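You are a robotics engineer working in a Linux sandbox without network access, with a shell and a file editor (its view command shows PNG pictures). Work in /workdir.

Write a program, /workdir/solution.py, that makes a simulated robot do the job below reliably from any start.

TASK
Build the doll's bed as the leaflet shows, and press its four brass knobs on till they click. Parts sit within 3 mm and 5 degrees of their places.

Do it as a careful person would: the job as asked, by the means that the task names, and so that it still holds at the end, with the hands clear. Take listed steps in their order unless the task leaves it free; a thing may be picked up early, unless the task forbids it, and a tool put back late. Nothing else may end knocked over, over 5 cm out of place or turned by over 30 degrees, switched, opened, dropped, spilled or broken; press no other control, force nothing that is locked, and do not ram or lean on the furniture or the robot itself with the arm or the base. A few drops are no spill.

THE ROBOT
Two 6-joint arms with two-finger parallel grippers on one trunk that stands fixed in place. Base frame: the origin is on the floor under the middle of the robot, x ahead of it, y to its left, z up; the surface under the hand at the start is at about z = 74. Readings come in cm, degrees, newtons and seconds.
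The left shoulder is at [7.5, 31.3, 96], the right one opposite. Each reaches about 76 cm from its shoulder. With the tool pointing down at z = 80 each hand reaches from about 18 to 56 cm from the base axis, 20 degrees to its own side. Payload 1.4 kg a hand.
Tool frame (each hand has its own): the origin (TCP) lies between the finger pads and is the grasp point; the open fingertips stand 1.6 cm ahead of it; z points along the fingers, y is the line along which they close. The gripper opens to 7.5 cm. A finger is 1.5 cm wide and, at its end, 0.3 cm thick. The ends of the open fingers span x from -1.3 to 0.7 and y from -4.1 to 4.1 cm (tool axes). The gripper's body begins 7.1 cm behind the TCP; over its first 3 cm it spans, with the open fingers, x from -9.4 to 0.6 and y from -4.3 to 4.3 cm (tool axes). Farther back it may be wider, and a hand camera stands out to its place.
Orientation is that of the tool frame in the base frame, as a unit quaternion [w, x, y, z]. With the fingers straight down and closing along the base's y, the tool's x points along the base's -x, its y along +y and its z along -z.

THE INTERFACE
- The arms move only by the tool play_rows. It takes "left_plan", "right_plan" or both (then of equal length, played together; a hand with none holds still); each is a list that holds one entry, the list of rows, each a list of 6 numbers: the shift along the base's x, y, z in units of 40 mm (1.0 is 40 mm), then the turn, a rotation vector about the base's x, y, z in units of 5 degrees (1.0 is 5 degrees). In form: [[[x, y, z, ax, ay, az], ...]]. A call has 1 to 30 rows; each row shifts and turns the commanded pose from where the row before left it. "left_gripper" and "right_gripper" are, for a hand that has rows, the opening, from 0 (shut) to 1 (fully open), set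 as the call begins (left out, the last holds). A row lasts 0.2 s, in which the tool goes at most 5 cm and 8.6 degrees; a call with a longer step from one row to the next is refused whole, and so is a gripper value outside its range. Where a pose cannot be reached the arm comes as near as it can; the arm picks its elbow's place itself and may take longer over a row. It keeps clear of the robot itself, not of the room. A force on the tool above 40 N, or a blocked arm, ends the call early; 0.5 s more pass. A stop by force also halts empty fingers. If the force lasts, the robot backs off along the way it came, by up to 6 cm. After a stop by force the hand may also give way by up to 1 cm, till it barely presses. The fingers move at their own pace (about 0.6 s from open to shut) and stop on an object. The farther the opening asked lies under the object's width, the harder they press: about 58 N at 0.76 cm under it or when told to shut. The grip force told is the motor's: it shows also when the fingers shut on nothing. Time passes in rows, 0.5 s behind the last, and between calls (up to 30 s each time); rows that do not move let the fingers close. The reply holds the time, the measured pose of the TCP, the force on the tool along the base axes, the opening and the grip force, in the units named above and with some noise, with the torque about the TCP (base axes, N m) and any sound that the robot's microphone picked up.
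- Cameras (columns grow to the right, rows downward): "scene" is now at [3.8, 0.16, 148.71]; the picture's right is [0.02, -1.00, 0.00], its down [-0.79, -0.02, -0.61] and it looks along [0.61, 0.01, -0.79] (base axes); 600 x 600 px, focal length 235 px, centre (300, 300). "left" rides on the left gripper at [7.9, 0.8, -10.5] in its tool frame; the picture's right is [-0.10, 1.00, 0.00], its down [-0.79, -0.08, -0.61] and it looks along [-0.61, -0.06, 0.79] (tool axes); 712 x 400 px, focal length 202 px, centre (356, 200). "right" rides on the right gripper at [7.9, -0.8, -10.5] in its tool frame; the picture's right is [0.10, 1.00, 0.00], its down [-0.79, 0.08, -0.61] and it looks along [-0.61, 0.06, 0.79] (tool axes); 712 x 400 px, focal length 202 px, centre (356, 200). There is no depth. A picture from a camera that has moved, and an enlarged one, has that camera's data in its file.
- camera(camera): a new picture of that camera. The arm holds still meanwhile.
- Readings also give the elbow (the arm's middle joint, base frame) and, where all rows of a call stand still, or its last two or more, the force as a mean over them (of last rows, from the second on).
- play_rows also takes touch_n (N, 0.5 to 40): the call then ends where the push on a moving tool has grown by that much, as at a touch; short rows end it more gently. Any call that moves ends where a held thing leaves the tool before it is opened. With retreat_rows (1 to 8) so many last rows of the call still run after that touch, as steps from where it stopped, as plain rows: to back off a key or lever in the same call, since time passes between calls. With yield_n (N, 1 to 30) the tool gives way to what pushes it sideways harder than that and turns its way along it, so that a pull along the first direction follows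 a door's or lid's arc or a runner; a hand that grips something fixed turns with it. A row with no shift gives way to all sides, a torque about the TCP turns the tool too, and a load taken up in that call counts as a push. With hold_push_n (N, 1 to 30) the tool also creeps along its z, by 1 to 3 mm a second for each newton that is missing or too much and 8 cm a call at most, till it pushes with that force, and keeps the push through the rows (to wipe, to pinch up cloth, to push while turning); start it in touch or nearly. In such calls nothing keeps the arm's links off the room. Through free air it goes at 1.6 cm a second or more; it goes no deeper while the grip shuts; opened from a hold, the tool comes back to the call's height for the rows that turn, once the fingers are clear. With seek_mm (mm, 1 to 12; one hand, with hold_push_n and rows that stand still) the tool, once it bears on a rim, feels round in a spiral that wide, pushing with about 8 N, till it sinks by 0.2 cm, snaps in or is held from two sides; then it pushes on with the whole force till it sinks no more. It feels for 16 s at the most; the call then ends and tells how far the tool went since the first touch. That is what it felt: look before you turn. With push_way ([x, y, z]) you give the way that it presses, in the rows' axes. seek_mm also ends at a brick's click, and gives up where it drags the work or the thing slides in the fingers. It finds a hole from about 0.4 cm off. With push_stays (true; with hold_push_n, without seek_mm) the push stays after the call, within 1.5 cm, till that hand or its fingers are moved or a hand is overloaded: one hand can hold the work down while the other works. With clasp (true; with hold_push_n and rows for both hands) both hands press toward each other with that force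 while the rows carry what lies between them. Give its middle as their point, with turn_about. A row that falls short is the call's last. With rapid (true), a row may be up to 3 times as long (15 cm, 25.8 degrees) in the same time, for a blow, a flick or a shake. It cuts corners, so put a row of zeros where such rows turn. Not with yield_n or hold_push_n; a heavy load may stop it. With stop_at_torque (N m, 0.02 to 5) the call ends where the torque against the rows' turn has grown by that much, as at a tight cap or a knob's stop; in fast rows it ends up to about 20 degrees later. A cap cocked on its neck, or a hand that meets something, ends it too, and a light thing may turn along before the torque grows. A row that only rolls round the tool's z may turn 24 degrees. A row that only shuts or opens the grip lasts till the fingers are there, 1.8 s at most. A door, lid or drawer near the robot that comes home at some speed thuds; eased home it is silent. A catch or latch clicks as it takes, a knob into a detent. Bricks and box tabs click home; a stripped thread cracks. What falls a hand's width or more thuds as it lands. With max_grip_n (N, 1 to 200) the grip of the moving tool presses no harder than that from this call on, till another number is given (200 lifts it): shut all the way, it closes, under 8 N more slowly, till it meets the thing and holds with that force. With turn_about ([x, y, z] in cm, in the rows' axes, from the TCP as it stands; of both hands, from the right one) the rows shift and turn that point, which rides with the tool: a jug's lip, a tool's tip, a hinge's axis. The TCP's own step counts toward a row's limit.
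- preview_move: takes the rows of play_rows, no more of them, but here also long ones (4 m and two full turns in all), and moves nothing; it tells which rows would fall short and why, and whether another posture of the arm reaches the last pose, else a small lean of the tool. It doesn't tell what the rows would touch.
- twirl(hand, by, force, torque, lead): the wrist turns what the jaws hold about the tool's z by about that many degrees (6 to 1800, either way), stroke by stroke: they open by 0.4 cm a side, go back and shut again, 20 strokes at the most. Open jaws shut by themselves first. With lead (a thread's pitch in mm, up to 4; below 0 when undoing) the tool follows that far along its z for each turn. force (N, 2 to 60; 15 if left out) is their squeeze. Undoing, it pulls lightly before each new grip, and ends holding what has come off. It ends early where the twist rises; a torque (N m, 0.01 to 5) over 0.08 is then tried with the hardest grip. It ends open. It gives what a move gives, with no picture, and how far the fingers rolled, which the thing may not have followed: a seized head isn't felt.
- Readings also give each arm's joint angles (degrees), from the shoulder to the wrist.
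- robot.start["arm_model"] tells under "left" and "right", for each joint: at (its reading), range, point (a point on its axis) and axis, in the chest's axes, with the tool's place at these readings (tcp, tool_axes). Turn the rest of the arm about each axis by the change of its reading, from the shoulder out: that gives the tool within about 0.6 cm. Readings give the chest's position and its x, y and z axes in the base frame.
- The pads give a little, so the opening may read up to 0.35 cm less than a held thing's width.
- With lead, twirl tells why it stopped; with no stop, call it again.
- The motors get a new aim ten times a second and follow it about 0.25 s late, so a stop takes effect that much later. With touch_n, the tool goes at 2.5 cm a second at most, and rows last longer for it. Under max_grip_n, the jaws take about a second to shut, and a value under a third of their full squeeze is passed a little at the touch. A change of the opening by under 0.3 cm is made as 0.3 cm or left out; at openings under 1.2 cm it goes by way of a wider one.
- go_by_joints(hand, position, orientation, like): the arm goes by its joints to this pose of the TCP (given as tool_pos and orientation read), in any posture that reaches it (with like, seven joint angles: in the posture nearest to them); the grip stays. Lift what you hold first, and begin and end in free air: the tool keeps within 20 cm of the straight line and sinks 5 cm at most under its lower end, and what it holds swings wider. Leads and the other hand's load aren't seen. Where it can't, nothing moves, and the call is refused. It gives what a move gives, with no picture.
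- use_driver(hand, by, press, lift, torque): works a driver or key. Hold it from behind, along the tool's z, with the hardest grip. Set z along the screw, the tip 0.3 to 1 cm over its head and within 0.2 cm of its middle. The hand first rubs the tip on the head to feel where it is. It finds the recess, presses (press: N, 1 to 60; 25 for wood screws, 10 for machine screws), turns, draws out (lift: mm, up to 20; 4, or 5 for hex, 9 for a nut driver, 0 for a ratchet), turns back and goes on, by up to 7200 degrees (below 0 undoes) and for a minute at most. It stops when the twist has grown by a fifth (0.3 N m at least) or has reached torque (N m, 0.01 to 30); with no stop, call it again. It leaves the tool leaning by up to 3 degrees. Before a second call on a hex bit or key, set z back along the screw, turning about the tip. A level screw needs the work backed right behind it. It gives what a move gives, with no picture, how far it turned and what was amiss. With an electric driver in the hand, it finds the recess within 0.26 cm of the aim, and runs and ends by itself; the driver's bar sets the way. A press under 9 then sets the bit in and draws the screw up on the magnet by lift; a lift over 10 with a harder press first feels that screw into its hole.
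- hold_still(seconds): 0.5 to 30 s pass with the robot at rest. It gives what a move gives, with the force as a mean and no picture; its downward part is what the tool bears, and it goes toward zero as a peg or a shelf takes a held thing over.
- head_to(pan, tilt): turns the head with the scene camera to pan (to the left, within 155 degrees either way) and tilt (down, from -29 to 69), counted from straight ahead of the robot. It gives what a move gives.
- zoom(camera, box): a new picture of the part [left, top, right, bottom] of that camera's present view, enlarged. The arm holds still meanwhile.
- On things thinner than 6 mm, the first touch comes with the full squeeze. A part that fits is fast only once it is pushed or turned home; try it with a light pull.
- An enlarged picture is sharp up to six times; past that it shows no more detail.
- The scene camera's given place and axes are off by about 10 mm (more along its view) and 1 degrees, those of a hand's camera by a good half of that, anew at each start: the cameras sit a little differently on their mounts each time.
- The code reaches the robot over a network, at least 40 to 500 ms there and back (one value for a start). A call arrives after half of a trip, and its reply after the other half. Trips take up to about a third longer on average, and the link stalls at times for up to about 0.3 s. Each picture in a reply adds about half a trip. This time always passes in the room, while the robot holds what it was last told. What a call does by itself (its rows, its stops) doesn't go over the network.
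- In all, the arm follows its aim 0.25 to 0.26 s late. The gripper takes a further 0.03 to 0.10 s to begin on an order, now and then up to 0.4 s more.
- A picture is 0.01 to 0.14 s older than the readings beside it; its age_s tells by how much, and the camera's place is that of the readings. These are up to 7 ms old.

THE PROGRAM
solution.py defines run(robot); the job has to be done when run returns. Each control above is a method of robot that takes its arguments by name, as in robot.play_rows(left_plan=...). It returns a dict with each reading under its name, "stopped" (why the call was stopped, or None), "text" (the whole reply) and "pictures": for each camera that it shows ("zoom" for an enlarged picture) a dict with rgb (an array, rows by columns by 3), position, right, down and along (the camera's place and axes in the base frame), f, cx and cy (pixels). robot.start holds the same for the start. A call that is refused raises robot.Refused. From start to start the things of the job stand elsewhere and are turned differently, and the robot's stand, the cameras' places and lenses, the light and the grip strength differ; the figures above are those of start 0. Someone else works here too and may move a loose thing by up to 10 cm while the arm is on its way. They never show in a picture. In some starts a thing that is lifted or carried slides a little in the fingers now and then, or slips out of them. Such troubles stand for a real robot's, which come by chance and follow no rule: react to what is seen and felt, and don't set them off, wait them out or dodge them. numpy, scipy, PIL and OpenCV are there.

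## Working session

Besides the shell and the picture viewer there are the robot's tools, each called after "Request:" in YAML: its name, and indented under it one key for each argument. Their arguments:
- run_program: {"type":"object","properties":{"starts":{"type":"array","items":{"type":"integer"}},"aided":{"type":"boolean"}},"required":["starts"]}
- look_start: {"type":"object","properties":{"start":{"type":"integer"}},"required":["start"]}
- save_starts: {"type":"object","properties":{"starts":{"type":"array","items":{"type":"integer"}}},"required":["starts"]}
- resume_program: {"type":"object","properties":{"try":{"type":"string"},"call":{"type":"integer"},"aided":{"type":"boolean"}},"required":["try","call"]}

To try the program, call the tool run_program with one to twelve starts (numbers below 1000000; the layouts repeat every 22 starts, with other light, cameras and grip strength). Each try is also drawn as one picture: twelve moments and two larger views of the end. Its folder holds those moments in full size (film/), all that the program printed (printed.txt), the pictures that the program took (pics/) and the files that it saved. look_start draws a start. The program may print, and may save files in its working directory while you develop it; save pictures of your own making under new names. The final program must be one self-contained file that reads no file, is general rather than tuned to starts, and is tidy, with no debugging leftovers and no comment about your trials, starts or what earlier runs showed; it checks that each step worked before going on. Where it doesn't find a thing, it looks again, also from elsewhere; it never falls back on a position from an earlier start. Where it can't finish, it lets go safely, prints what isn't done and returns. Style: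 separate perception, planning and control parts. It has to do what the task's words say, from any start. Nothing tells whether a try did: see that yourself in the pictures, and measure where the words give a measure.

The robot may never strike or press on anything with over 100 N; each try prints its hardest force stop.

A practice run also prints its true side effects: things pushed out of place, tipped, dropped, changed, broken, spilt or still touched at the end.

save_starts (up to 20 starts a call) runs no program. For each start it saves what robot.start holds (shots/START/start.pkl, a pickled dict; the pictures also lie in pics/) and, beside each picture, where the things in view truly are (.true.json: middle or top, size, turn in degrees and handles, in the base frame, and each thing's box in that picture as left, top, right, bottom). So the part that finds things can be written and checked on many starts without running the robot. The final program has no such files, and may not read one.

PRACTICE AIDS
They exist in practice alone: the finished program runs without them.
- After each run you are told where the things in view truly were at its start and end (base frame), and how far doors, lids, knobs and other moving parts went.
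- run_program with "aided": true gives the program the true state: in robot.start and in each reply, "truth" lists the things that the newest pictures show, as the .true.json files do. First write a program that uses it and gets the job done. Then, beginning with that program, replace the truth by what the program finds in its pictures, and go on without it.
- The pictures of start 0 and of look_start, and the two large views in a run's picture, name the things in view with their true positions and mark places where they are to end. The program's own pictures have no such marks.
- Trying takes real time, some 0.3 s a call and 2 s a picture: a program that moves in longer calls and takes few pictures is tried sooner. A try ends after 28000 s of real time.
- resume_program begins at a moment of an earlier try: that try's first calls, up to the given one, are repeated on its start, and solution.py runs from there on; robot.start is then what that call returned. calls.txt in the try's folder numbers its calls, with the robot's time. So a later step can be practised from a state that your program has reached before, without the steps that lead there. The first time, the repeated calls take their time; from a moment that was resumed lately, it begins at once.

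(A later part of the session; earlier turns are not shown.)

Request:
run_program:
  starts: [143,144,145,148,149,150,151,152,153,160,161,164]

```text
start 143: the program ran to its end; ended at 1322 s after 922 calls; force stops 0; side effects: none; picture: runs/046_start143/film.png
truly, at the start (base frame, cm): short bed end middle [59.9, -5.2, 81.5], turned -80.0 degrees; side rail middle [47.5, 30.5, 76.4], turned 0.0 degrees; side rail middle [47.5, 35.2, 76.4], turned 0.0 degrees; bed slat middle [43.5, 52.3, 75.6], turned -88.0 degrees; bed slat middle [39.0, 47.3, 75.6], turned -86.0 degrees; bed slat middle [61.3, 47.5, 75.6], turned 102.0 degrees; bed slat middle [50.1, 46.0, 75.6], turned -90.0 degrees; bed slat middle [55.3, 46.0, 75.6], turned -90.0 degrees; tall heart panel middle [48.5, -26.0, 81.0], turned -90.0 degrees; short heart panel middle [48.5, -21.0, 78.5], turned -90.0 degrees; bed knob middle [29.2, 17.8, 75.1], turned -14.0 degrees; bed knob middle [34.5, 17.7, 76.0], turned -130.0 degrees; bed knob middle [41.5, -6.0, 76.0], turned 134.0 degrees; bed knob middle [31.8, 0.7, 76.0], turned -51.0 degrees; panel holder middle [48.5, -23.5, 76.3], turned -90.0 degrees; green felt board middle [49.0, 10.0, 74.4], turned -90.0 degrees
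truly, at the end (base frame, cm): short bed end middle [41.5, -12.8, 81.5], turned -90.0 degrees; side rail middle [47.2, 0.7, 80.9], turned -89.0 degrees; side rail middle [35.6, 0.7, 80.9], turned -90.0 degrees; bed slat middle [41.5, -8.9, 82.0], turned -180.0 degrees; bed slat middle [41.3, 10.3, 82.0], turned -180.0 degrees; bed slat middle [41.3, 0.7, 82.0], turned 0.0 degrees; bed slat middle [41.4, 5.5, 82.0], turned -179.0 degrees; bed slat middle [41.4, -4.1, 82.0], turned -180.0 degrees; tall heart panel middle [41.3, 14.2, 87.9], turned -90.0 degrees; short heart panel middle [41.5, -12.7, 85.4], turned -90.0 degrees; bed knob middle [49.8, 14.2, 92.8], turned 131.0 degrees; bed knob middle [32.8, 14.1, 92.8], turned 117.0 degrees; bed knob middle [33.0, -12.8, 88.8], turned -78.0 degrees; bed knob middle [50.0, -12.7, 88.8], turned -156.0 degrees
undone [] calls 922 pics 461 real 2108 cpu 198

start 144: the program ran to its end; ended at 1278 s after 891 calls; force stops 0; side effects: none; picture: runs/046_start144/film.png
truly, at the start (base frame, cm): short bed end middle [44.5, -13.7, 81.5], turned 103.0 degrees; side rail middle [52.5, 15.5, 76.4], turned 0.0 degrees; side rail middle [52.5, 20.2, 76.4], turned 0.0 degrees; bed slat middle [37.5, 38.0, 75.6], turned -69.0 degrees; bed slat middle [45.9, 5.5, 75.6], turned 85.0 degrees; bed slat middle [62.5, 40.3, 74.7], turned 0.0 degrees; bed slat middle [63.4, 30.8, 75.6], turned -9.0 degrees; bed slat middle [45.4, 29.6, 75.6], turned 103.0 degrees; tall heart panel middle [53.5, -41.0, 81.0], turned -90.0 degrees; short heart panel middle [53.5, -36.0, 78.5], turned -90.0 degrees; bed knob middle [57.6, -2.5, 76.0], turned -26.0 degrees; bed knob middle [57.0, -15.5, 76.0], turned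 -13.0 degrees; bed knob middle [36.2, -2.4, 76.0], turned -144.0 degrees; bed knob middle [39.9, -34.7, 76.0], turned -160.0 degrees; panel holder middle [53.5, -38.5, 76.3], turned -90.0 degrees; green felt board middle [54.0, -5.0, 74.4], turned -90.0 degrees
truly, at the end (base frame, cm): short bed end middle [46.0, -21.9, 81.5], turned 90.0 degrees; side rail middle [51.8, -8.4, 80.9], turned 90.0 degrees; side rail middle [40.2, -8.5, 80.9], turned -90.0 degrees; bed slat middle [46.0, 1.2, 82.0], turned 0.0 degrees; bed slat middle [46.1, -3.7, 82.0], turned -180.0 degrees; bed slat middle [46.0, -8.5, 82.0], turned 0.0 degrees; bed slat middle [46.1, -13.3, 82.0], turned 0.0 degrees; bed slat middle [46.0, -18.1, 82.0], turned -180.0 degrees; tall heart panel middle [46.1, 5.0, 87.9], turned -90.0 degrees; short heart panel middle [46.1, -21.9, 85.4], turned -90.0 degrees; bed knob middle [37.5, 5.0, 92.8], turned -165.0 degrees; bed knob middle [37.5, -22.0, 88.8], turned 94.0 degrees; bed knob middle [54.5, 5.0, 92.8], turned -171.0 degrees; bed knob middle [54.5, -21.9, 88.8], turned -141.0 degrees
undone [] calls 891 pics 439 real 2047 cpu 192

start 145: the program ran to its end; ended at 1953 s after 1666 calls; force stops 0; side effects: none; picture: runs/046_start145/film.png
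truly, at the start (base frame, cm): short bed end middle [51.2, -20.1, 81.5], turned 78.0 degrees; side rail middle [47.5, 10.5, 76.4], turned 0.0 degrees; side rail middle [47.5, 15.2, 76.4], turned 0.0 degrees; bed slat middle [39.1, 23.6, 75.6], turned -132.0 degrees; bed slat middle [49.5, 31.7, 75.6], turned -78.0 degrees; bed slat middle [31.7, 1.7, 75.6], turned 72.0 degrees; bed slat middle [56.9, 19.9, 75.6], turned 172.0 degrees; bed slat middle [60.1, 32.5, 75.6], turned -94.0 degrees; tall heart panel middle [48.5, -46.0, 81.0], turned -90.0 degrees; short heart panel middle [48.5, -41.0, 78.5], turned -90.0 degrees; bed knob middle [31.2, -11.1, 76.0], turned 21.0 degrees; bed knob middle [38.4, -22.5, 76.0], turned -120.0 degrees; bed knob middle [42.8, -12.2, 76.0], turned -151.0 degrees; green felt board middle [49.0, -10.0, 74.4], turned -90.0 degrees; tall bed end middle [56.0, 3.5, 83.5], turned -90.0 degrees; panel holder middle [48.5, -43.5, 76.3], turned -90.0 degrees
truly, at the end (base frame, cm): short bed end middle [40.7, -25.4, 81.5], turned 89.0 degrees; side rail middle [46.8, -12.0, 80.9], turned 89.0 degrees; side rail middle [35.1, -11.8, 80.9], turned -91.0 degrees; bed slat middle [41.2, -2.3, 82.0], turned 179.0 degrees; bed slat middle [41.1, -7.2, 82.0], turned -1.0 degrees; bed slat middle [40.7, -21.5, 82.0], turned -1.0 degrees; bed slat middle [40.9, -16.7, 82.0], turned 179.0 degrees; bed slat middle [41.0, -11.9, 82.0], turned 179.0 degrees; tall heart panel middle [41.2, 1.5, 87.9], turned -91.0 degrees; short heart panel middle [40.8, -25.4, 85.4], turned -91.0 degrees; bed knob middle [49.7, 1.4, 92.8], turned -172.0 degrees; bed knob middle [32.2, -25.2, 88.8], turned -121.0 degrees; bed knob middle [32.7, 1.7, 92.8],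 turned -178.0 degrees; bed knob middle [49.2, -25.6, 88.8], turned -112.0 degrees
undone [] calls 1666 pics 893 real 3392 cpu 434

start 148: the program ran to its end; ended at 1556 s after 1087 calls; force stops 0; side effects: none; picture: runs/046_start148/film.png
truly, at the start (base frame, cm): short bed end middle [39.5, -42.7, 81.5], turned 78.0 degrees; side rail middle [47.8, -13.3, 76.4], turned 174.0 degrees; side rail middle [47.5, 5.2, 76.4], turned 0.0 degrees; bed slat middle [34.3, 21.1, 75.6], turned 84.0 degrees; bed slat middle [39.7, 16.0, 75.6], turned -90.0 degrees; bed slat middle [44.9, 16.0, 75.6], turned -90.0 degrees; bed slat middle [61.5, 16.6, 75.6], turned 79.0 degrees; bed slat middle [55.3, 16.0, 75.6], turned -90.0 degrees; tall heart panel middle [48.5, -56.0, 81.0], turned -90.0 degrees; short heart panel middle [48.5, -51.0, 78.5], turned -90.0 degrees; bed knob middle [35.5, -5.4, 76.0], turned 178.0 degrees; bed knob middle [40.4, -34.4, 76.0], turned 106.0 degrees; bed knob middle [38.8, -27.6, 76.0], turned -82.0 degrees; green felt board middle [49.0, -20.0, 74.4], turned -90.0 degrees; tall bed end middle [56.0, -6.5, 83.5], turned -90.0 degrees; panel holder middle [48.5, -53.5, 76.3], turned -90.0 degrees
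truly, at the end (base frame, cm): short bed end middle [41.3, -26.3, 81.5], turned 89.0 degrees; side rail middle [47.1, -12.9, 80.9], turned -90.0 degrees; side rail middle [35.5, -12.8, 80.9], turned 90.0 degrees; bed slat middle [41.4, -3.2, 82.0], turned 180.0 degrees; bed slat middle [41.2, -22.4, 82.0], turned 179.0 degrees; bed slat middle [41.3, -8.0, 82.0], turned 0.0 degrees; bed slat middle [41.4, -17.6, 82.0], turned 180.0 degrees; bed slat middle [41.3, -12.8, 82.0], turned 0.0 degrees; tall heart panel middle [41.3, 0.7, 87.9], turned -90.0 degrees; short heart panel middle [41.3, -26.3, 85.4], turned -91.0 degrees; bed knob middle [49.8, -26.5, 88.8], turned -166.0 degrees; bed knob middle [49.9, 0.6, 92.8], turned -167.0 degrees; bed knob middle [32.9, 0.7, 92.8], turned -59.0 degrees; bed knob middle [32.8, -26.2, 88.8], turned -144.0 degrees
undone [] calls 1087 pics 536 real 2589 cpu 258

start 149: the program ran to its end; ended at 1400 s after 879 calls; force stops 0; side effects: none; picture: runs/046_start149/film.png
truly, at the start (base frame, cm): short bed end middle [63.0, -15.6, 81.5], turned 73.0 degrees; side rail middle [52.5, 20.5, 76.4], turned 0.0 degrees; side rail middle [52.5, 25.2, 76.4], turned 0.0 degrees; bed slat middle [39.5, 36.0, 75.6], turned -90.0 degrees; bed slat middle [44.7, 36.0, 75.6], turned -90.0 degrees; bed slat middle [49.9, 36.0, 75.6], turned -90.0 degrees; bed slat middle [55.1, 36.0, 75.6], turned -90.0 degrees; bed slat middle [65.2, 37.6, 75.6], turned -132.0 degrees; tall heart panel middle [53.5, -36.0, 81.0], turned -90.0 degrees; short heart panel middle [53.5, -31.0, 78.5], turned -90.0 degrees; bed knob middle [42.4, -46.2, 75.1], turned 89.0 degrees; bed knob middle [48.0, -7.0, 76.0],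 turned 173.0 degrees; bed knob middle [41.5, -20.9, 76.0], turned 101.0 degrees; bed knob middle [48.7, -25.5, 76.0], turned 96.0 degrees; panel holder middle [53.5, -33.5, 76.3], turned -90.0 degrees; green felt board middle [54.0, 0.0, 74.4], turned -90.0 degrees
truly, at the end (base frame, cm): short bed end middle [46.3, -15.4, 81.5], turned 90.0 degrees; side rail middle [40.5, -1.8, 80.9], turned -90.0 degrees; side rail middle [52.1, -1.9, 80.9], turned 90.0 degrees; bed slat middle [46.2, 7.8, 82.0], turned -180.0 degrees; bed slat middle [46.2, -11.5, 82.0], turned -180.0 degrees; bed slat middle [46.2, 3.0, 82.0], turned 180.0 degrees; bed slat middle [46.2, -6.7, 82.0], turned -180.0 degrees; bed slat middle [46.2, -1.9, 82.0], turned -180.0 degrees; tall heart panel middle [46.3, 11.6, 87.9], turned -90.0 degrees; short heart panel middle [46.4, -15.4, 85.4], turned -90.0 degrees; bed knob middle [54.8, 11.6, 92.8], turned -154.0 degrees; bed knob middle [54.8, -15.4, 88.8], turned -122.0 degrees; bed knob middle [37.8, 11.7, 92.8], turned -163.0 degrees; bed knob middle [37.8, -15.4, 88.8], turned 141.0 degrees
undone [] calls 879 pics 438 real 2238 cpu 195

start 150: the program ran to its end; ended at 1634 s after 885 calls; force stops 0; side effects: none; picture: runs/046_start150/film.png
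truly, at the start (base frame, cm): short bed end middle [57.0, -2.9, 81.5], turned -107.0 degrees; side rail middle [52.5, 25.5, 76.4], turned 0.0 degrees; side rail middle [52.5, 30.2, 76.4], turned 0.0 degrees; bed slat middle [39.9, 45.0, 75.6], turned 80.0 degrees; bed slat middle [44.7, 41.0, 75.6], turned -90.0 degrees; bed slat middle [54.0, 44.5, 75.6], turned -114.0 degrees; bed slat middle [46.4, 15.4, 75.6], turned -98.0 degrees; bed slat middle [63.6, 45.9, 75.6], turned -63.0 degrees; tall heart panel middle [53.5, -31.0, 81.0], turned -90.0 degrees; short heart panel middle [53.5, -26.0, 78.5], turned -90.0 degrees; bed knob middle [43.1, -41.1, 75.1], turned 113.0 degrees; bed knob middle [42.2, -12.4, 76.0], turned -107.0 degrees; bed knob middle [41.9, -21.5, 76.0], turned 9.0 degrees; bed knob middle [54.4, -17.7, 76.0], turned -144.0 degrees; panel holder middle [53.5, -28.5, 76.3], turned -90.0 degrees
truly, at the end (base frame, cm): short bed end middle [46.4, -10.4, 81.5], turned -90.0 degrees; side rail middle [40.6, 3.1, 80.9], turned -90.0 degrees; side rail middle [52.2, 3.1, 80.9], turned 90.0 degrees; bed slat middle [46.3, 12.7, 82.0], turned 0.0 degrees; bed slat middle [46.5, -6.5, 82.0], turned 180.0 degrees; bed slat middle [46.3, -1.7, 82.0], turned 180.0 degrees; bed slat middle [46.3, 7.9, 82.0], turned 0.0 degrees; bed slat middle [46.3, 3.1, 82.0], turned 0.0 degrees; tall heart panel middle [46.4, 16.6, 87.9], turned -90.0 degrees; short heart panel middle [46.3, -10.3, 85.4], turned -90.0 degrees; bed knob middle [54.8, 16.6, 92.8], turned -152.0 degrees; bed knob middle [37.9, -10.3, 88.8], turned -160.0 degrees; bed knob middle [37.8, 16.6, 92.8], turned -175.0 degrees; bed knob middle [54.9, -10.4, 88.8], turned -131.0 degrees
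undone [] calls 885 pics 439 real 2295 cpu 190

start 151: the program ran to its end; ended at 1651 s after 996 calls; force stops 0; side effects: none; picture: runs/046_start151/film.png
truly, at the start (base frame, cm): short bed end middle [58.6, -12.7, 81.5], turned -47.0 degrees; side rail middle [52.5, 25.5, 76.4], turned 0.0 degrees; side rail middle [69.8, 30.2, 76.4], turned -6.0 degrees; bed slat middle [35.3, 44.5, 75.4], turned -82.0 degrees; bed slat middle [44.7, 41.0, 75.6], turned -90.0 degrees; bed slat middle [48.7, 47.5, 75.6], turned 91.0 degrees; bed slat middle [55.1, 41.0, 75.6], turned -90.0 degrees; bed slat middle [67.4, 36.3, 75.6], turned 171.0 degrees; tall heart panel middle [53.5, -31.0, 81.0], turned -90.0 degrees; short heart panel middle [53.5, -26.0, 78.5], turned -90.0 degrees; bed knob middle [37.9, -2.5, 76.0], turned -101.0 degrees; bed knob middle [42.0, -16.6, 76.0], turned -120.0 degrees; bed knob middle [45.9, -1.4, 76.0], turned 41.0 degrees; bed knob middle [47.2, -40.7, 75.1], turned -94.0 degrees; panel holder middle [53.5, -28.5, 76.3], turned -90.0 degrees; tall bed end middle [61.0, 18.5, 83.5], turned -90.0 degrees
truly, at the end (base frame, cm): short bed end middle [46.5, -13.4, 81.5], turned -89.0 degrees; side rail middle [52.2, 0.2, 80.9], turned 90.0 degrees; side rail middle [40.6, 0.1, 80.9], turned -90.0 degrees; bed slat middle [46.5, -4.7, 82.0], turned -179.0 degrees; bed slat middle [46.3, 9.7, 82.0], turned -179.0 degrees; bed slat middle [46.5, -9.5, 82.0], turned 1.0 degrees; bed slat middle [46.4, 4.9, 82.0], turned -179.0 degrees; bed slat middle [46.4, 0.1, 82.0], turned -179.0 degrees; tall heart panel middle [46.3, 13.6, 87.9], turned -89.0 degrees; short heart panel middle [46.6, -13.3, 85.4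], turned -89.0 degrees; bed knob middle [54.8, 13.7, 92.8], turned -115.0 degrees; bed knob middle [55.0, -13.2, 88.8], turned -125.0 degrees; bed knob middle [37.8, 13.5, 92.8], turned 172.0 degrees; bed knob middle [38.0, -13.5, 88.8], turned 171.0 degrees
undone [] calls 996 pics 499 real 2608 cpu 221

start 152: the program ran to its end; ended at 1798 s after 1618 calls; force stops 0; side effects: bed head panel is still touched; picture: runs/046_start152/film.png
truly, at the start (base frame, cm): short bed end middle [50.0, -21.5, 81.5], turned -90.0 degrees; side rail middle [47.5, 20.5, 76.4], turned 0.0 degrees; side rail middle [47.5, 25.2, 76.4], turned 0.0 degrees; bed slat middle [60.3, 29.6, 75.6], turned 171.0 degrees; bed slat middle [39.7, 36.0, 75.6], turned -90.0 degrees; bed slat middle [44.9, 36.0, 75.6], turned -90.0 degrees; bed slat middle [50.8, 41.1, 75.6], turned 98.0 degrees; bed slat middle [60.2, 39.8, 75.6], turned -134.0 degrees; tall heart panel middle [48.5, -36.0, 81.0], turned -90.0 degrees; short heart panel middle [48.5, -31.0, 78.5], turned -90.0 degrees; bed knob middle [37.5, -26.6, 76.0], turned 161.0 degrees; bed knob middle [49.3, -11.4, 76.0], turned -104.0 degrees; bed knob middle [39.3, -41.0, 76.0], turned 129.0 degrees; bed knob middle [45.3, -8.5, 76.0], turned 118.0 degrees; panel holder middle [48.5, -33.5, 76.3], turned -90.0 degrees
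truly, at the end (base frame, cm): short bed end middle [41.5, -16.7, 81.5], turned -90.0 degrees; side rail middle [35.7, -3.2, 80.9], turned -90.0 degrees; side rail middle [47.3, -3.2, 80.9], turned 90.0 degrees; bed slat middle [41.5, -8.0, 82.0], turned -180.0 degrees; bed slat middle [41.4, 6.4, 82.0], turned 180.0 degrees; bed slat middle [41.4, -12.8, 82.0], turned 180.0 degrees; bed slat middle [41.5, 1.6, 82.0], turned 0.0 degrees; bed slat middle [41.6, -3.2, 82.0], turned -180.0 degrees; tall heart panel middle [49.5, -36.3, 85.7], turned -90.0 degrees; short heart panel middle [49.2, -30.9, 78.5], turned -88.0 degrees; bed knob middle [37.5, -26.9, 76.0], turned -110.0 degrees; bed knob middle [33.1, -40.6, 76.0], turned 153.0 degrees; bed knob middle [39.5, -41.0, 76.0], turned 39.0 degrees; bed knob middle [34.1, -35.6, 76.0], turned 154.0 degrees; panel holder middle [49.2, -33.4, 76.3], turned -88.0 degrees; green felt board middle [49.0, 0.0, 74.4], turned -90.0 degrees
undone ["the tall panel isn't in", "the short panel isn't in"] calls 1618 pics 906 real 3383 cpu 379

start 153: the program ran to its end; ended at 1485 s after 926 calls; force stops 0; side effects: none; picture: runs/046_start153/film.png
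truly, at the start (base frame, cm): short bed end middle [54.3, -15.0, 81.5], turned -151.0 degrees; side rail middle [52.5, 20.5, 76.4], turned 0.0 degrees; side rail middle [52.5, 25.2, 76.4], turned 0.0 degrees; bed slat middle [39.5, 36.0, 75.6], turned -90.0 degrees; bed slat middle [44.3, 43.3, 75.6], turned -100.0 degrees; bed slat middle [49.9, 36.0, 75.6], turned -90.0 degrees; bed slat middle [64.2, 35.2, 75.6], turned 153.0 degrees; bed slat middle [42.1, 11.2, 75.6], turned 155.0 degrees; tall heart panel middle [53.5, -36.0, 81.0], turned -90.0 degrees; short heart panel middle [53.5, -31.0, 78.5], turned -90.0 degrees; bed knob middle [37.8, -11.6, 76.0], turned -164.0 degrees; bed knob middle [52.7, 4.0, 76.0], turned -104.0 degrees; bed knob middle [51.1, -43.4, 76.0], turned 91.0 degrees; bed knob middle [43.3, -14.6, 76.0], turned 18.0 degrees; panel holder middle [53.5, -33.5, 76.3], turned -90.0 degrees
truly, at the end (base frame, cm): short bed end middle [46.3, -16.8, 81.5], turned -90.0 degrees; side rail middle [40.4, -3.4, 80.9], turned -90.0 degrees; side rail middle [52.0, -3.3, 80.9], turned 90.0 degrees; bed slat middle [46.0, 6.3, 82.0], turned -180.0 degrees; bed slat middle [46.2, 1.5, 82.0], turned -180.0 degrees; bed slat middle [46.2, -8.1, 82.0], turned -179.0 degrees; bed slat middle [46.2, -3.3, 82.0], turned -179.0 degrees; bed slat middle [46.2, -12.9, 82.0], turned -180.0 degrees; tall heart panel middle [46.1, 10.1, 87.9], turned -89.0 degrees; short heart panel middle [46.3, -16.8, 85.4], turned -90.0 degrees; bed knob middle [54.6, 10.2, 92.8], turned -165.0 degrees; bed knob middle [37.6, 10.1, 92.8], turned 162.0 degrees; bed knob middle [54.8, -16.7, 88.8], turned -164.0 degrees; bed knob middle [37.8, -16.9, 88.8], turned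 107.0 degrees
undone [] calls 926 pics 468 real 2253 cpu 204

start 160: the program ran to its end; ended at 884 s after 553 calls; force stops 0; side effects: none; picture: runs/046_start160/film.png
truly, at the start (base frame, cm): short bed end middle [52.6, 1.7, 81.5], turned 136.0 degrees; side rail middle [60.3, 49.5, 76.4], turned 89.0 degrees; side rail middle [47.5, 30.2, 76.4], turned 0.0 degrees; bed slat middle [48.6, 47.9, 75.6], turned 119.0 degrees; bed slat middle [39.7, 41.0, 75.6], turned -90.0 degrees; bed slat middle [46.0, 25.0, 75.6], turned -172.0 degrees; bed slat middle [29.7, 14.7, 74.7], turned 92.0 degrees; bed slat middle [55.3, 41.0, 75.6], turned -90.0 degrees; tall heart panel middle [48.5, -31.0, 81.0], turned -90.0 degrees; short heart panel middle [48.5, -26.0, 78.5], turned -90.0 degrees; bed knob middle [31.3, -20.8, 76.0], turned -22.0 degrees; bed knob middle [48.2, -10.2, 76.0], turned -86.0 degrees; bed knob middle [34.5, -13.7, 76.0], turned 74.0 degrees; bed knob middle [29.5, -32.4, 75.1], turned 127.0 degrees; panel holder middle [48.5, -28.5, 76.3], turned -90.0 degrees; tall bed end middle [56.0, 18.5, 83.5], turned -90.0 degrees
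truly, at the end (base frame, cm): short bed end middle [41.0, -11.9, 81.5], turned 89.0 degrees; side rail middle [35.4, 1.7, 80.9], turned 89.0 degrees; side rail middle [47.0, 1.5, 80.9], turned -91.0 degrees; bed slat middle [41.1, -3.2, 82.0], turned 179.0 degrees; bed slat middle [41.4, 11.2, 82.0], turned 179.0 degrees; bed slat middle [41.1, -8.0, 82.0], turned 179.0 degrees; bed slat middle [29.7, 14.7, 74.7], turned 92.0 degrees; bed slat middle [41.2, 6.4, 82.0], turned 179.0 degrees; tall heart panel middle [48.5, -31.0, 81.0], turned -90.0 degrees; short heart panel middle [48.5, -26.0, 78.5], turned -90.0 degrees; bed knob middle [33.1, -25.8, 76.0], turned 138.0 degrees; bed knob middle [37.8, -20.3, 76.0], turned 135.0 degrees; bed knob middle [35.6, -37.0, 76.0], turned -57.0 degrees; tall bed end middle [41.4, 15.1, 83.5], turned -91.0 degrees
undone ["the slat 3 isn't in", "the tall panel isn't in"] calls 553 pics 277 real 1318 cpu 128

start 161: the program ran to its end; ended at 1526 s after 1015 calls; force stops 0; side effects: none; picture: runs/046_start161/film.png
truly, at the start (base frame, cm): short bed end middle [50.0, -21.5, 81.5], turned -90.0 degrees; side rail middle [51.3, -3.8, 76.4], turned -131.0 degrees; side rail middle [51.7, 24.9, 76.4], turned 7.0 degrees; bed slat middle [34.2, 4.9, 75.6], turned 63.0 degrees; bed slat middle [63.2, 37.8, 75.6], turned 93.0 degrees; bed slat middle [35.7, 39.3, 75.6], turned 64.0 degrees; bed slat middle [42.7, 19.5, 75.6], turned -177.0 degrees; bed slat middle [55.3, 36.0, 75.6], turned -90.0 degrees; tall heart panel middle [48.5, -36.0, 81.0], turned -90.0 degrees; short heart panel middle [48.5, -31.0, 78.5], turned -90.0 degrees; bed knob middle [29.4, -20.3, 75.1], turned 12.0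 degrees; bed knob middle [29.0, -43.0, 75.1], turned 137.0 degrees; bed knob middle [37.0, -14.5, 76.0], turned -150.0 degrees; bed knob middle [50.8, -47.7, 75.1], turned -106.0 degrees; panel holder middle [48.5, -33.5, 76.3], turned -90.0 degrees; green felt board middle [49.0, 0.0, 74.4], turned -90.0 degrees
truly, at the end (base frame, cm): short bed end middle [41.7, -20.0, 81.5], turned -90.0 degrees; side rail middle [47.5, -6.5, 80.9], turned -90.0 degrees; side rail middle [35.9, -6.5, 80.9], turned -90.0 degrees; bed slat middle [41.7, 3.1, 82.0], turned -180.0 degrees; bed slat middle [41.7, -6.4, 82.0], turned 0.0 degrees; bed slat middle [41.7, -11.3, 82.0], turned 0.0 degrees; bed slat middle [41.6, -16.0, 82.0], turned -180.0 degrees; bed slat middle [41.6, -1.7, 82.0], turned -180.0 degrees; tall heart panel middle [41.5, 7.0, 87.9], turned -90.0 degrees; short heart panel middle [41.7, -20.0, 85.4], turned -90.0 degrees; bed knob middle [50.1, 7.1, 92.8], turned 112.0 degrees; bed knob middle [33.1, 7.0, 92.8], turned -58.0 degrees; bed knob middle [50.2, -20.0, 88.8], turned -108.0 degrees; bed knob middle [33.2, -19.9, 88.8], turned 50.0 degrees
undone [] calls 1015 pics 499 real 2441 cpu 226

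start 164: the program ran to its end; ended at 1408 s after 1028 calls; force stops 0; side effects: none; picture: runs/046_start164/film.png
truly, at the start (base frame, cm): short bed end middle [43.7, -10.5, 81.5], turned 112.0 degrees; side rail middle [47.5, 10.5, 76.4], turned 0.0 degrees; side rail middle [54.8, 16.1, 76.4], turned -3.0 degrees; bed slat middle [29.1, 34.1, 75.0], turned 82.0 degrees; bed slat middle [39.7, 26.0, 75.6], turned -90.0 degrees; bed slat middle [62.4, 31.3, 75.6], turned -102.0 degrees; bed slat middle [50.1, 26.0, 75.6], turned -90.0 degrees; bed slat middle [45.8, 27.2, 75.6], turned -93.0 degrees; tall heart panel middle [48.5, -46.0, 81.0], turned -90.0 degrees; short heart panel middle [48.5, -41.0, 78.5], turned -90.0 degrees; bed knob middle [29.7, -34.4, 75.3], turned -137.0 degrees; bed knob middle [61.8, -27.6, 76.0], turned 177.0 degrees; bed knob middle [29.6, -7.1, 75.1], turned -101.0 degrees; bed knob middle [29.7, -15.6, 75.1], turned 115.0 degrees; panel holder middle [48.5, -43.5, 76.3], turned -90.0 degrees
truly, at the end (base frame, cm): short bed end middle [41.4, -25.3, 81.5], turned 90.0 degrees; side rail middle [47.2, -11.8, 80.9], turned 90.0 degrees; side rail middle [35.6, -11.8, 80.9], turned -90.0 degrees; bed slat middle [41.5, -16.5, 82.0], turned -180.0 degrees; bed slat middle [41.3, -2.2, 82.0], turned 0.0 degrees; bed slat middle [41.3, -11.8, 82.0], turned -180.0 degrees; bed slat middle [41.3, -7.0, 82.0], turned 0.0 degrees; bed slat middle [41.4, -21.3, 82.0], turned -180.0 degrees; tall heart panel middle [41.3, 1.7, 87.9], turned -90.0 degrees; short heart panel middle [41.5, -25.3, 85.4], turned -90.0 degrees; bed knob middle [49.8, 1.7, 92.8], turned -138.0 degrees; bed knob middle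 [49.9, -25.2, 88.8], turned -167.0 degrees; bed knob middle [32.8, 1.7, 92.8], turned -49.0 degrees; bed knob middle [32.9, -25.3, 88.8], turned 136.0 degrees
undone [] calls 1028 pics 504 real 2253 cpu 220
```

```bash
cd /workdir; ls; ls runs | tail -15; wc -l src/*.py; cat /tmp/dry2.txt | cut -c1-200 | head -60
```

```text
bak
dev
pics
runs
shots
solution.py
src
start0
045_start141
045_start142
045_start147
046_start143
046_start144
046_start145
046_start148
046_start149
046_start150
046_start151
046_start152
046_start153
046_start160
046_start161
046_start164
   265 src/a_geometry.py
   117 src/b_models.py
   222 src/b_robot.py
   321 src/c_fit.py
   313 src/d_find.py
   336 src/e_world.py
   298 src/f_grasps.py
   479 src/g_plan.py
   198 src/h_drive.py
   430 src/i_hand.py
   270 src/j_job.py
  3249 total
035_start100 n15 y-9 4s csL6 ckR3 ckR9 ckR9~ eL2 eR1 _L5 rR1/1 rL4/0 sL1 _L5 sR2 sL1 sL3 sL6 pR2 pR1 kR1/5 kR1/1 kR1/0 kR1/0 = 21 14s
035_start102 n15 y3 3s csL4 ckR4 ckR6 eL2 eR2 _L5 rR2/1 rL2/0 sL1 sL1 sL1 sL1 sL2 pR3 pR1 kR2/2 kR1/2 kR2/0 _R4 kR0/0 = 20 10s
035_start104 n14 y-16 2s ckR3 ckR4 eR2 eR1 rR1/0 rR1/0 sL1 sR2 sL1 _L4 sR1 sL6~ pR1 pR1 kR1/3 kR1/0 kR1/0 = 17 8s
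035_start107 n15 y1 3s ckR4 ckR3 ckR4 eL2 eR2 _L5 rR2/1 _L5 rL1/0 sL1 sL2 sL1 sL2 sL2 pR2 pR0 kR1/2 kR2/2 _R4 kR1/0 _R6~ kR1/0 = 22 10s
035_start89 n15 y-5 3s ckR4 ckR8~ ckR5 eL2 eR1 _L5 rR2/1 rL3/0 sL1 _L6 sR2 sL1 sL2 sL9~ pR2 pR1 _R5 kR2/5 kR2/1 kR1/0 kR1/0 = 21 12s
035_start90 n15 y-8 5s ckR3 ckR4 ckR5 ckR5 eL2 eR2 _L5 rR1/1 rL4/0 sL1 _L4 sR2 sL1 sL3 sL3 pR2 pR1 kR3/5 kR2/1 kR1/0 kR1/0 = 21 14s
035_start92 n15 y-13 14s csR4 ckR7~ ckR6 eL2 eR1 rR2/0 rL3/0 sR1 _L3 sR1 sL1 sL2 sL2 pR1 pR0 kR2/3 kR1/0 kR1/0 kR1/0 = 19 34s
035_start94 n15 y0 18s ckR7~ ckR4 ckR10~ csL6 ckR8 eL1 eR1 rL2/1 rL6~/0 sL1 sL1 sL1 sL1 sL1 pR2 pR0 kR1/0 kR1/0 kR2/0 kR1/0 = 20 51s
035_start95 n15 y-7 9s csL3 ckR4 ckR4 ckL9 eL2 eR1 rR1/0 rL2/0 sL1 sL2 sL1 sL1 sL6~ pR1 pR0 kR1/1 kR1/0 kL1/0 _R4 kR0/0 = 20 16s
035_start97 n15 y1 3s csL5 ckR4 ckR8 eL2 eR1 _L5 rR2/1 rL2/0 sL1 sL2 sL1 sL1 sL2 pR2 pR1 kR1/2 kR1/2 kR2/0 kR2/0 = 19 12s
035_start98 n15 y-12 3s ceR4 ckR10~ ckR10~ ckR7 eL2 eR1 rR2/0 rL3/0 sL1 _L4 sR1 sL1 _L5 sR2 sL5~ pR1 pR0 kR2/3 kR1/0 kR1/0 _R6 kR1/0 = 22 14s
035_start99 n15 y1 3s ckR3 ckL5 ckR5 ckL5 eL1 eR3 rL3/1 rL1/0 sL1 sL1 sL1 sL1 sL6~ pR2 pR0 kL1/1 kR1/1 kL1/0 kR1/0 = 19 10s
042_start110 n15 y-3 4s ckR3 ckR3 ckR4 eL2 eR2 _L4 rR1/1 rL2/0 sL1 sL2 sL2 sL1 _L4 sL1 pR1 pR0 kR1/2 kR1/0 kR1/0 _R5 kR1/0 = 21 10s
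042_start111 n15 y-5 3s ckR4 ckR8 ckR7 eL2 eR1 _L5 rR2/1 rL3/0 sL1 _L6 sR2 sL1 sL2 sL9~ pR2 pR1 kR2/5 kR2/1 kR1/0 kR1/0 = 20 11s
042_start112 n15 y-7 4s ckR3 ckR4 ckR5 ckR5 eL2 eR2 _L5 rR2/1 rL3/0 sL1 _L4 sR2 sL1 sL3 sL3 pR2 pR1 kR1/5 kR2/1 kR1/0 kR1/0 = 21 13s
042_start113 n15 y0 4s csL4 csL6 ckR5 ckR4 eL2 eR3 _L5 rR2/1 rL2/0 sL1 sL2 sL1 sL2 sL7~ pR2 pR0 kR4/3 kR1/2 kR1/0 _R4 kR1/0 = 21 13s
042_start115 n15 y6 3s csL5 ckR4 ckR5 ckL9~ eL1 eR2 rL2/1 rL1/0 sL0 sL1 sL1 sL1 sL2 pR4 pR1 kL1/0 kR1/1 _R4 kR1/0 kR3/0 = 20 11s
042_start118 n14 y-17 4s csR5 ckR4 ckR4 ckL8 eR2 eR1 rR1/0 rR1/0 sL1 sR1 sL1 sR4 sL5~ pR1 pR1 kR3/3 kR1/0 kR1/0 = 18 10s
042_start123 n15 y-16 5s csR3 ckR5 ckR9~ ckR5 eL2 eR1 rR2/0 rR4~/0 sL1 _L4 sR1 sR0 _L4 sR1 sL5~ pR1 pR0 kR3/3 kR1/0 _L4 kL1/0 _R6 kR2/0 = 23 17s
042_start125 n15 y3 3s csR5 csL9~ crR6 csL6 csL8 eL2 eR1 rL2/1 rR2/0 sL0 sR0 sL1 sL1 sL1 pR3 pR0 kR2/0 kR1/1 _R4 kR1/0 _R4 kR1/0 = 22 15s
042_start127 n15 y-1 4s ckR3 ckR5 eL2 eR2 _L5 rR2/1 rL2/0 sL1 sL2 sL1 sL1 sL2 pR2 pR0 kR2/3 kR1/1 kR1/0 kR1/0 = 18 12s
042_start128 n15 y3 4s csL6 ckR3 ckR6 eL2 eR2 _L5 rR2/2 rL1/0 sL1 sL1 sL1 sL1 sL6~ ckR8 pR2 pR1 kR2/2 kR1/2 kR1/0 kR1/0 = 20 14s
042_start130 n15 y-4 5s ckR4 ckR5 eL2 eR1 _L4 rR1/1 rL1/0 sL1 sL2 sL1 sL2 sL1 pR2 pR0 kR1/1 kR1/0 kR1/0 kR2/0 = 18 12s
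042_start131 n15 y-3 6s csL6 ckR4 ckR4 ckL10~ eL2 eR2 _L5 rR2/1 rL2/0 sL1 sL3 sL1 sL2 sL2 pR2 pR1 kL1/3 kR1/1 kR1/0 kR2/0 = 20 19s
045_start132 n15 y-2 5s ckR4 ckR3 ckR5 eL2 eR2 _L4 rR1/1 rL1/0 sL1 sL2 sL2 sL1 _L4 sL1 pR2 pR0 kR1/1 kR1/0 kR2/0 _R5 kR1/0 = 21 14s
045_start133 n15 y-5 6s ckR4 ckR8 ckR6 eL2 eR1 _L5 rR2/1 rL3/0 sL1 _L6 sR2 sL1 sL2 sL9~ pR2 pR1 kR2/5 kR2/1 kR1/0 kR1/0 = 20 14s
045_start134 n15 y-8 4s ckR3 ckR4 ckR5 ckR5 eL2 eR2 _L5 rR1/1 rL4/0 sL1 _L4 sR2 sL1 sL3 sL3 pR1 pR1 kR1/5 kR2/1 kR1/0 kR1/0 = 21 14s
045_start135 n15 y-2 4s csL4 csL5 ckR5 ckR4 eL2 eR3 _L5 rR2/1 rL2/0 sL1 sL2 sL1 sL2 sL7~ pR2 pR1 kR3/4 kR1/2 kR1/0 _R4 kR1/0 = 21 16s
045_start136 n15 y-11 6s csR5 ckR7~ ckR6 eL2 eR1 rR2/0 rL3/0 sR1 _L3 sR1 sL1 sL2 sL2 pR1 pR0 kR2/3 kR1/0 kR1/0 kR1/0 = 19 18s
045_start137 n15 y5 3s csL5 ckR4 ckR5 ckL9~ eL1 eR2 rL1/1 rL1/0 sL1 sL1 sL1 sL1 sL2 pR4 pR0 kL1/0 kR1/1 _R4 kL1/0 _R5 kR0/0 = 21 15s
045_start138 n15 y1 4s ckL7 ckR4 ckR7~ csR6 ckR8 eL1 eR2 rL2/1 rL6~/0 sL1 sR0 sL0 sL1 sL1 pR2 pR0 kL1/0 kR1/0 kR1/0 kR1/0 = 20 16s
045_start139 n15 y-5 8s csL3 ckR3 ckR5 ckL9 eL1 eR1 rR1/0 rL1/0 sL1 sL2 sL1 sL3 sL6~ pR1 pR0 kR1/1 kR1/0 kL2/0 _R4 kR0/0 = 20 16s
045_start140 n14 y-18 4s csR5 ckR4 ckR4 ckR8 eR2 eR1 rR1/0 rR1/0 sL1 sR1 sL2 sR2 sL5~ pR1 pR1 kR3/2 kR1/0 kR1/0 = 18 16s
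045_start141 n15 y-2 6s csL6 ckR4 ckL7 eL2 eR1 _L5 rR2/1 rL2/0 sL1 sL2 sL1 sL1 sL2 pR2 pR1 kR1/3 _R4 kR1/1 kL3/0 _R5 kR0/0 = 21 28s
045_start142 n15 y-12 4s ceR4 ckR7 ckR10~ ckR7 ckR12~ eL2 eR1 rR2/0 rL3/0 sL1 _L3 sR1 sL1 _L4 sR1 sL5~ pR1 pR0 kR1/3 kR1/0 kR1/0 kR1/0 = 22 18s
045_start147 n15 y-13 4s csL6 ckR4 ckR5 ckR9~ eL2 eR1 rR1/0 rR2/0 sL1 _L4 sR1 sL2 sR5 sL6~ pR1 pR0 kR1/3 kR1/0 kR2/0 kR1/0 = 20 18s
```

```bash
cd /workdir; cat dev/ev.sh; bash dev/ev.sh 046_start152 0 2000 200 | tail -150
```

```text
#!/bin/bash
# ev.sh RUN [FROM TO] : events only
awk -v a=${2:-0} -v b=${3:-99999} '$1>=a && $1<=b' /workdir/runs/$1/log.txt | grep -E "SETBACK|MOVE|SLIDE|CONFIRM|FORGET|!!|END|ENTER|PRESS |SQUARE|found|lookout None|Error" | sed 's/  */ /g; s/^ //; s/ slot (.*T\[/ T[/; s/ d\[.*//; s/ rough False//; s/\(\.[0-9]\)[0-9]/\1/g; s/ t0\.0)/)/g; s/,74\.9 / /g' | cut -d' ' -f1,3- | awk '{ if ($2=="ENTER") {e=e substr($3,1,1)} else { if (e!="") printf "%s ", e; e=""; print } }' | cut -c1-${4:-125}
8 found ['tall end(55.6,12.9 y179.3)', 'short end(49.1,-22.0 y179.3)', 'tall panel(47.4,-36.5,75.5 y179.4)', 'short panel(47.5,-31.5,75.5 y-0.7)', 'slat(39.5,35.6 y89.4)', 'slat(44.7,35.6 y89.3)', 'sl
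17 MOVE knob (44.7,-9.2,76.0 y29.0 t88.7) -> park (32.7,-36.1,76.2 y17.8 t90.0) right cost 3.8 lean 14
29 MOVE knob (48.7,-11.5,76.0 y165.8 t93.5) -> park (31.7,-41.2,76.2 y170.4 t90.0) right cost 5.9 lean 3
47 MOVE tall end (55.7,13.0 y-1.3) -> tall end (40.8,9.6 y-0.7) left cost 1.5 lean 15
76 CONFIRM True tall end (41.0,9.6 y-0.5) slot (40.8,9.6 y-0.7) 
76 MOVE short end (49.2,-22.2 y179.5) -> short end (40.8,-17.3 y-0.5) right cost 1.2 lean 0
114 CONFIRM True short end (40.7,-17.1 y-0.6) slot (40.7,-17.1 y-0.7) 
114 MOVE rail (47.1,24.6 y179.0) -> park (42.9,-1.0,75.1 y1.6) left cost 3.9 lean 0
128 MOVE rail (42.9,-1.0 y-178.4) -> far rail (46.5,-3.9,79.3 y89.0) right cost 1.3 lean 15
T 173 CONFIRM True far rail (46.7,-3.8,79.3 y89.4 t0.3) slot (46.7,-3.7,79.3 y89.3) [-0.0 -0.0 -0.0 -0.0 -0.0 -0.0] 
173 MOVE rail (47.1,19.8 y-0.3) -> near rail (35.1,-3.6,79.3 y-90.7) left cost 1.3 lean 0
T 211 CONFIRM True near rail (35.0,-3.6,79.3 y89.4 t0.5) slot (35.0,-3.6,79.3 y89.3) [ 0.0 -0.0 -0.0 -0.0 0.0 0.0] 
212 SQUARE short end right 0.2
234 CONFIRM True short end (40.6,-17.0 y-1.1) slot (40.5,-17.0 y-1.1) 
234 MOVE slat (39.5,35.6 y89.4) -> slat 5 (41.0,6.0,81.1 y-0.9) left cost 0.6 lean 30
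T 271 CONFIRM True slat 5 (40.8,6.0,81.2 y-0.8 t0.6) slot (40.9,5.9,81.1 y-0.9) 
271 MOVE slat (44.6,35.3 y89.1) -> slat 1 (40.7,-13.2,81.1 y-0.9) left cost 1.7 lean 30
T 319 CONFIRM True slat 1 (40.6,-13.1,81.1 y-1.2 t0.1) slot (40.7,-13.1,81.1 y-1.1) 
319 MOVE slat (50.6,40.5 y97.7) -> slat 4 (40.9,1.2,81.1 y-1.1) left cost 0.8 lean 15
T 361 CONFIRM True slat 4 (40.8,1.1,81.2 y-0.7 t0.2) slot (40.9,1.1,81.1 y-0.9) 
361 MOVE slat (59.9,28.8 y170.0) -> slat 2 (40.7,-8.4,81.1 y-0.9) left cost 1.4 lean 30
T 402 CONFIRM True slat 2 (40.7,-8.3,81.1 y-0.7 t0.2) slot (40.7,-8.3,81.1 y-0.8) 
402 MOVE slat (60.5,39.6,74.5 y44.6 t6.4) -> slat 3 (40.8,-3.5,81.2 y-0.8) left cost 4.2 lean 31
T 448 CONFIRM True slat 3 (40.9,-3.4,81.1 y-0.6 t0.5) slot (40.8,-3.5,81.1 y-0.7) 
448 MOVE tall panel (47.3,-36.2,75.5 y178.4) -> tall panel (41.0,9.9,82.3 y-1.0) right cost 1.7 lean 62
F 667 SETBACK the tall panel doesn't go in
FFFF 786 SETBACK the tall panel doesn't go back in its holder
FFFF 890 SETBACK the tall panel doesn't go back in its holder
FFFF 1015 SETBACK the tall panel doesn't go back in its holder
FFFF 1120 SETBACK the tall panel doesn't go back in its holder
FFFF 1255 SETBACK the tall panel doesn't go back in its holder
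FFFF 1370 SETBACK the tall panel doesn't go back in its holder
FFFF 1496 SETBACK the tall panel doesn't go back in its holder
FFFF 1618 SETBACK the tall panel doesn't go back in its holder
1618 END undone ["the tall panel isn't in", "the short panel isn't in"]
```

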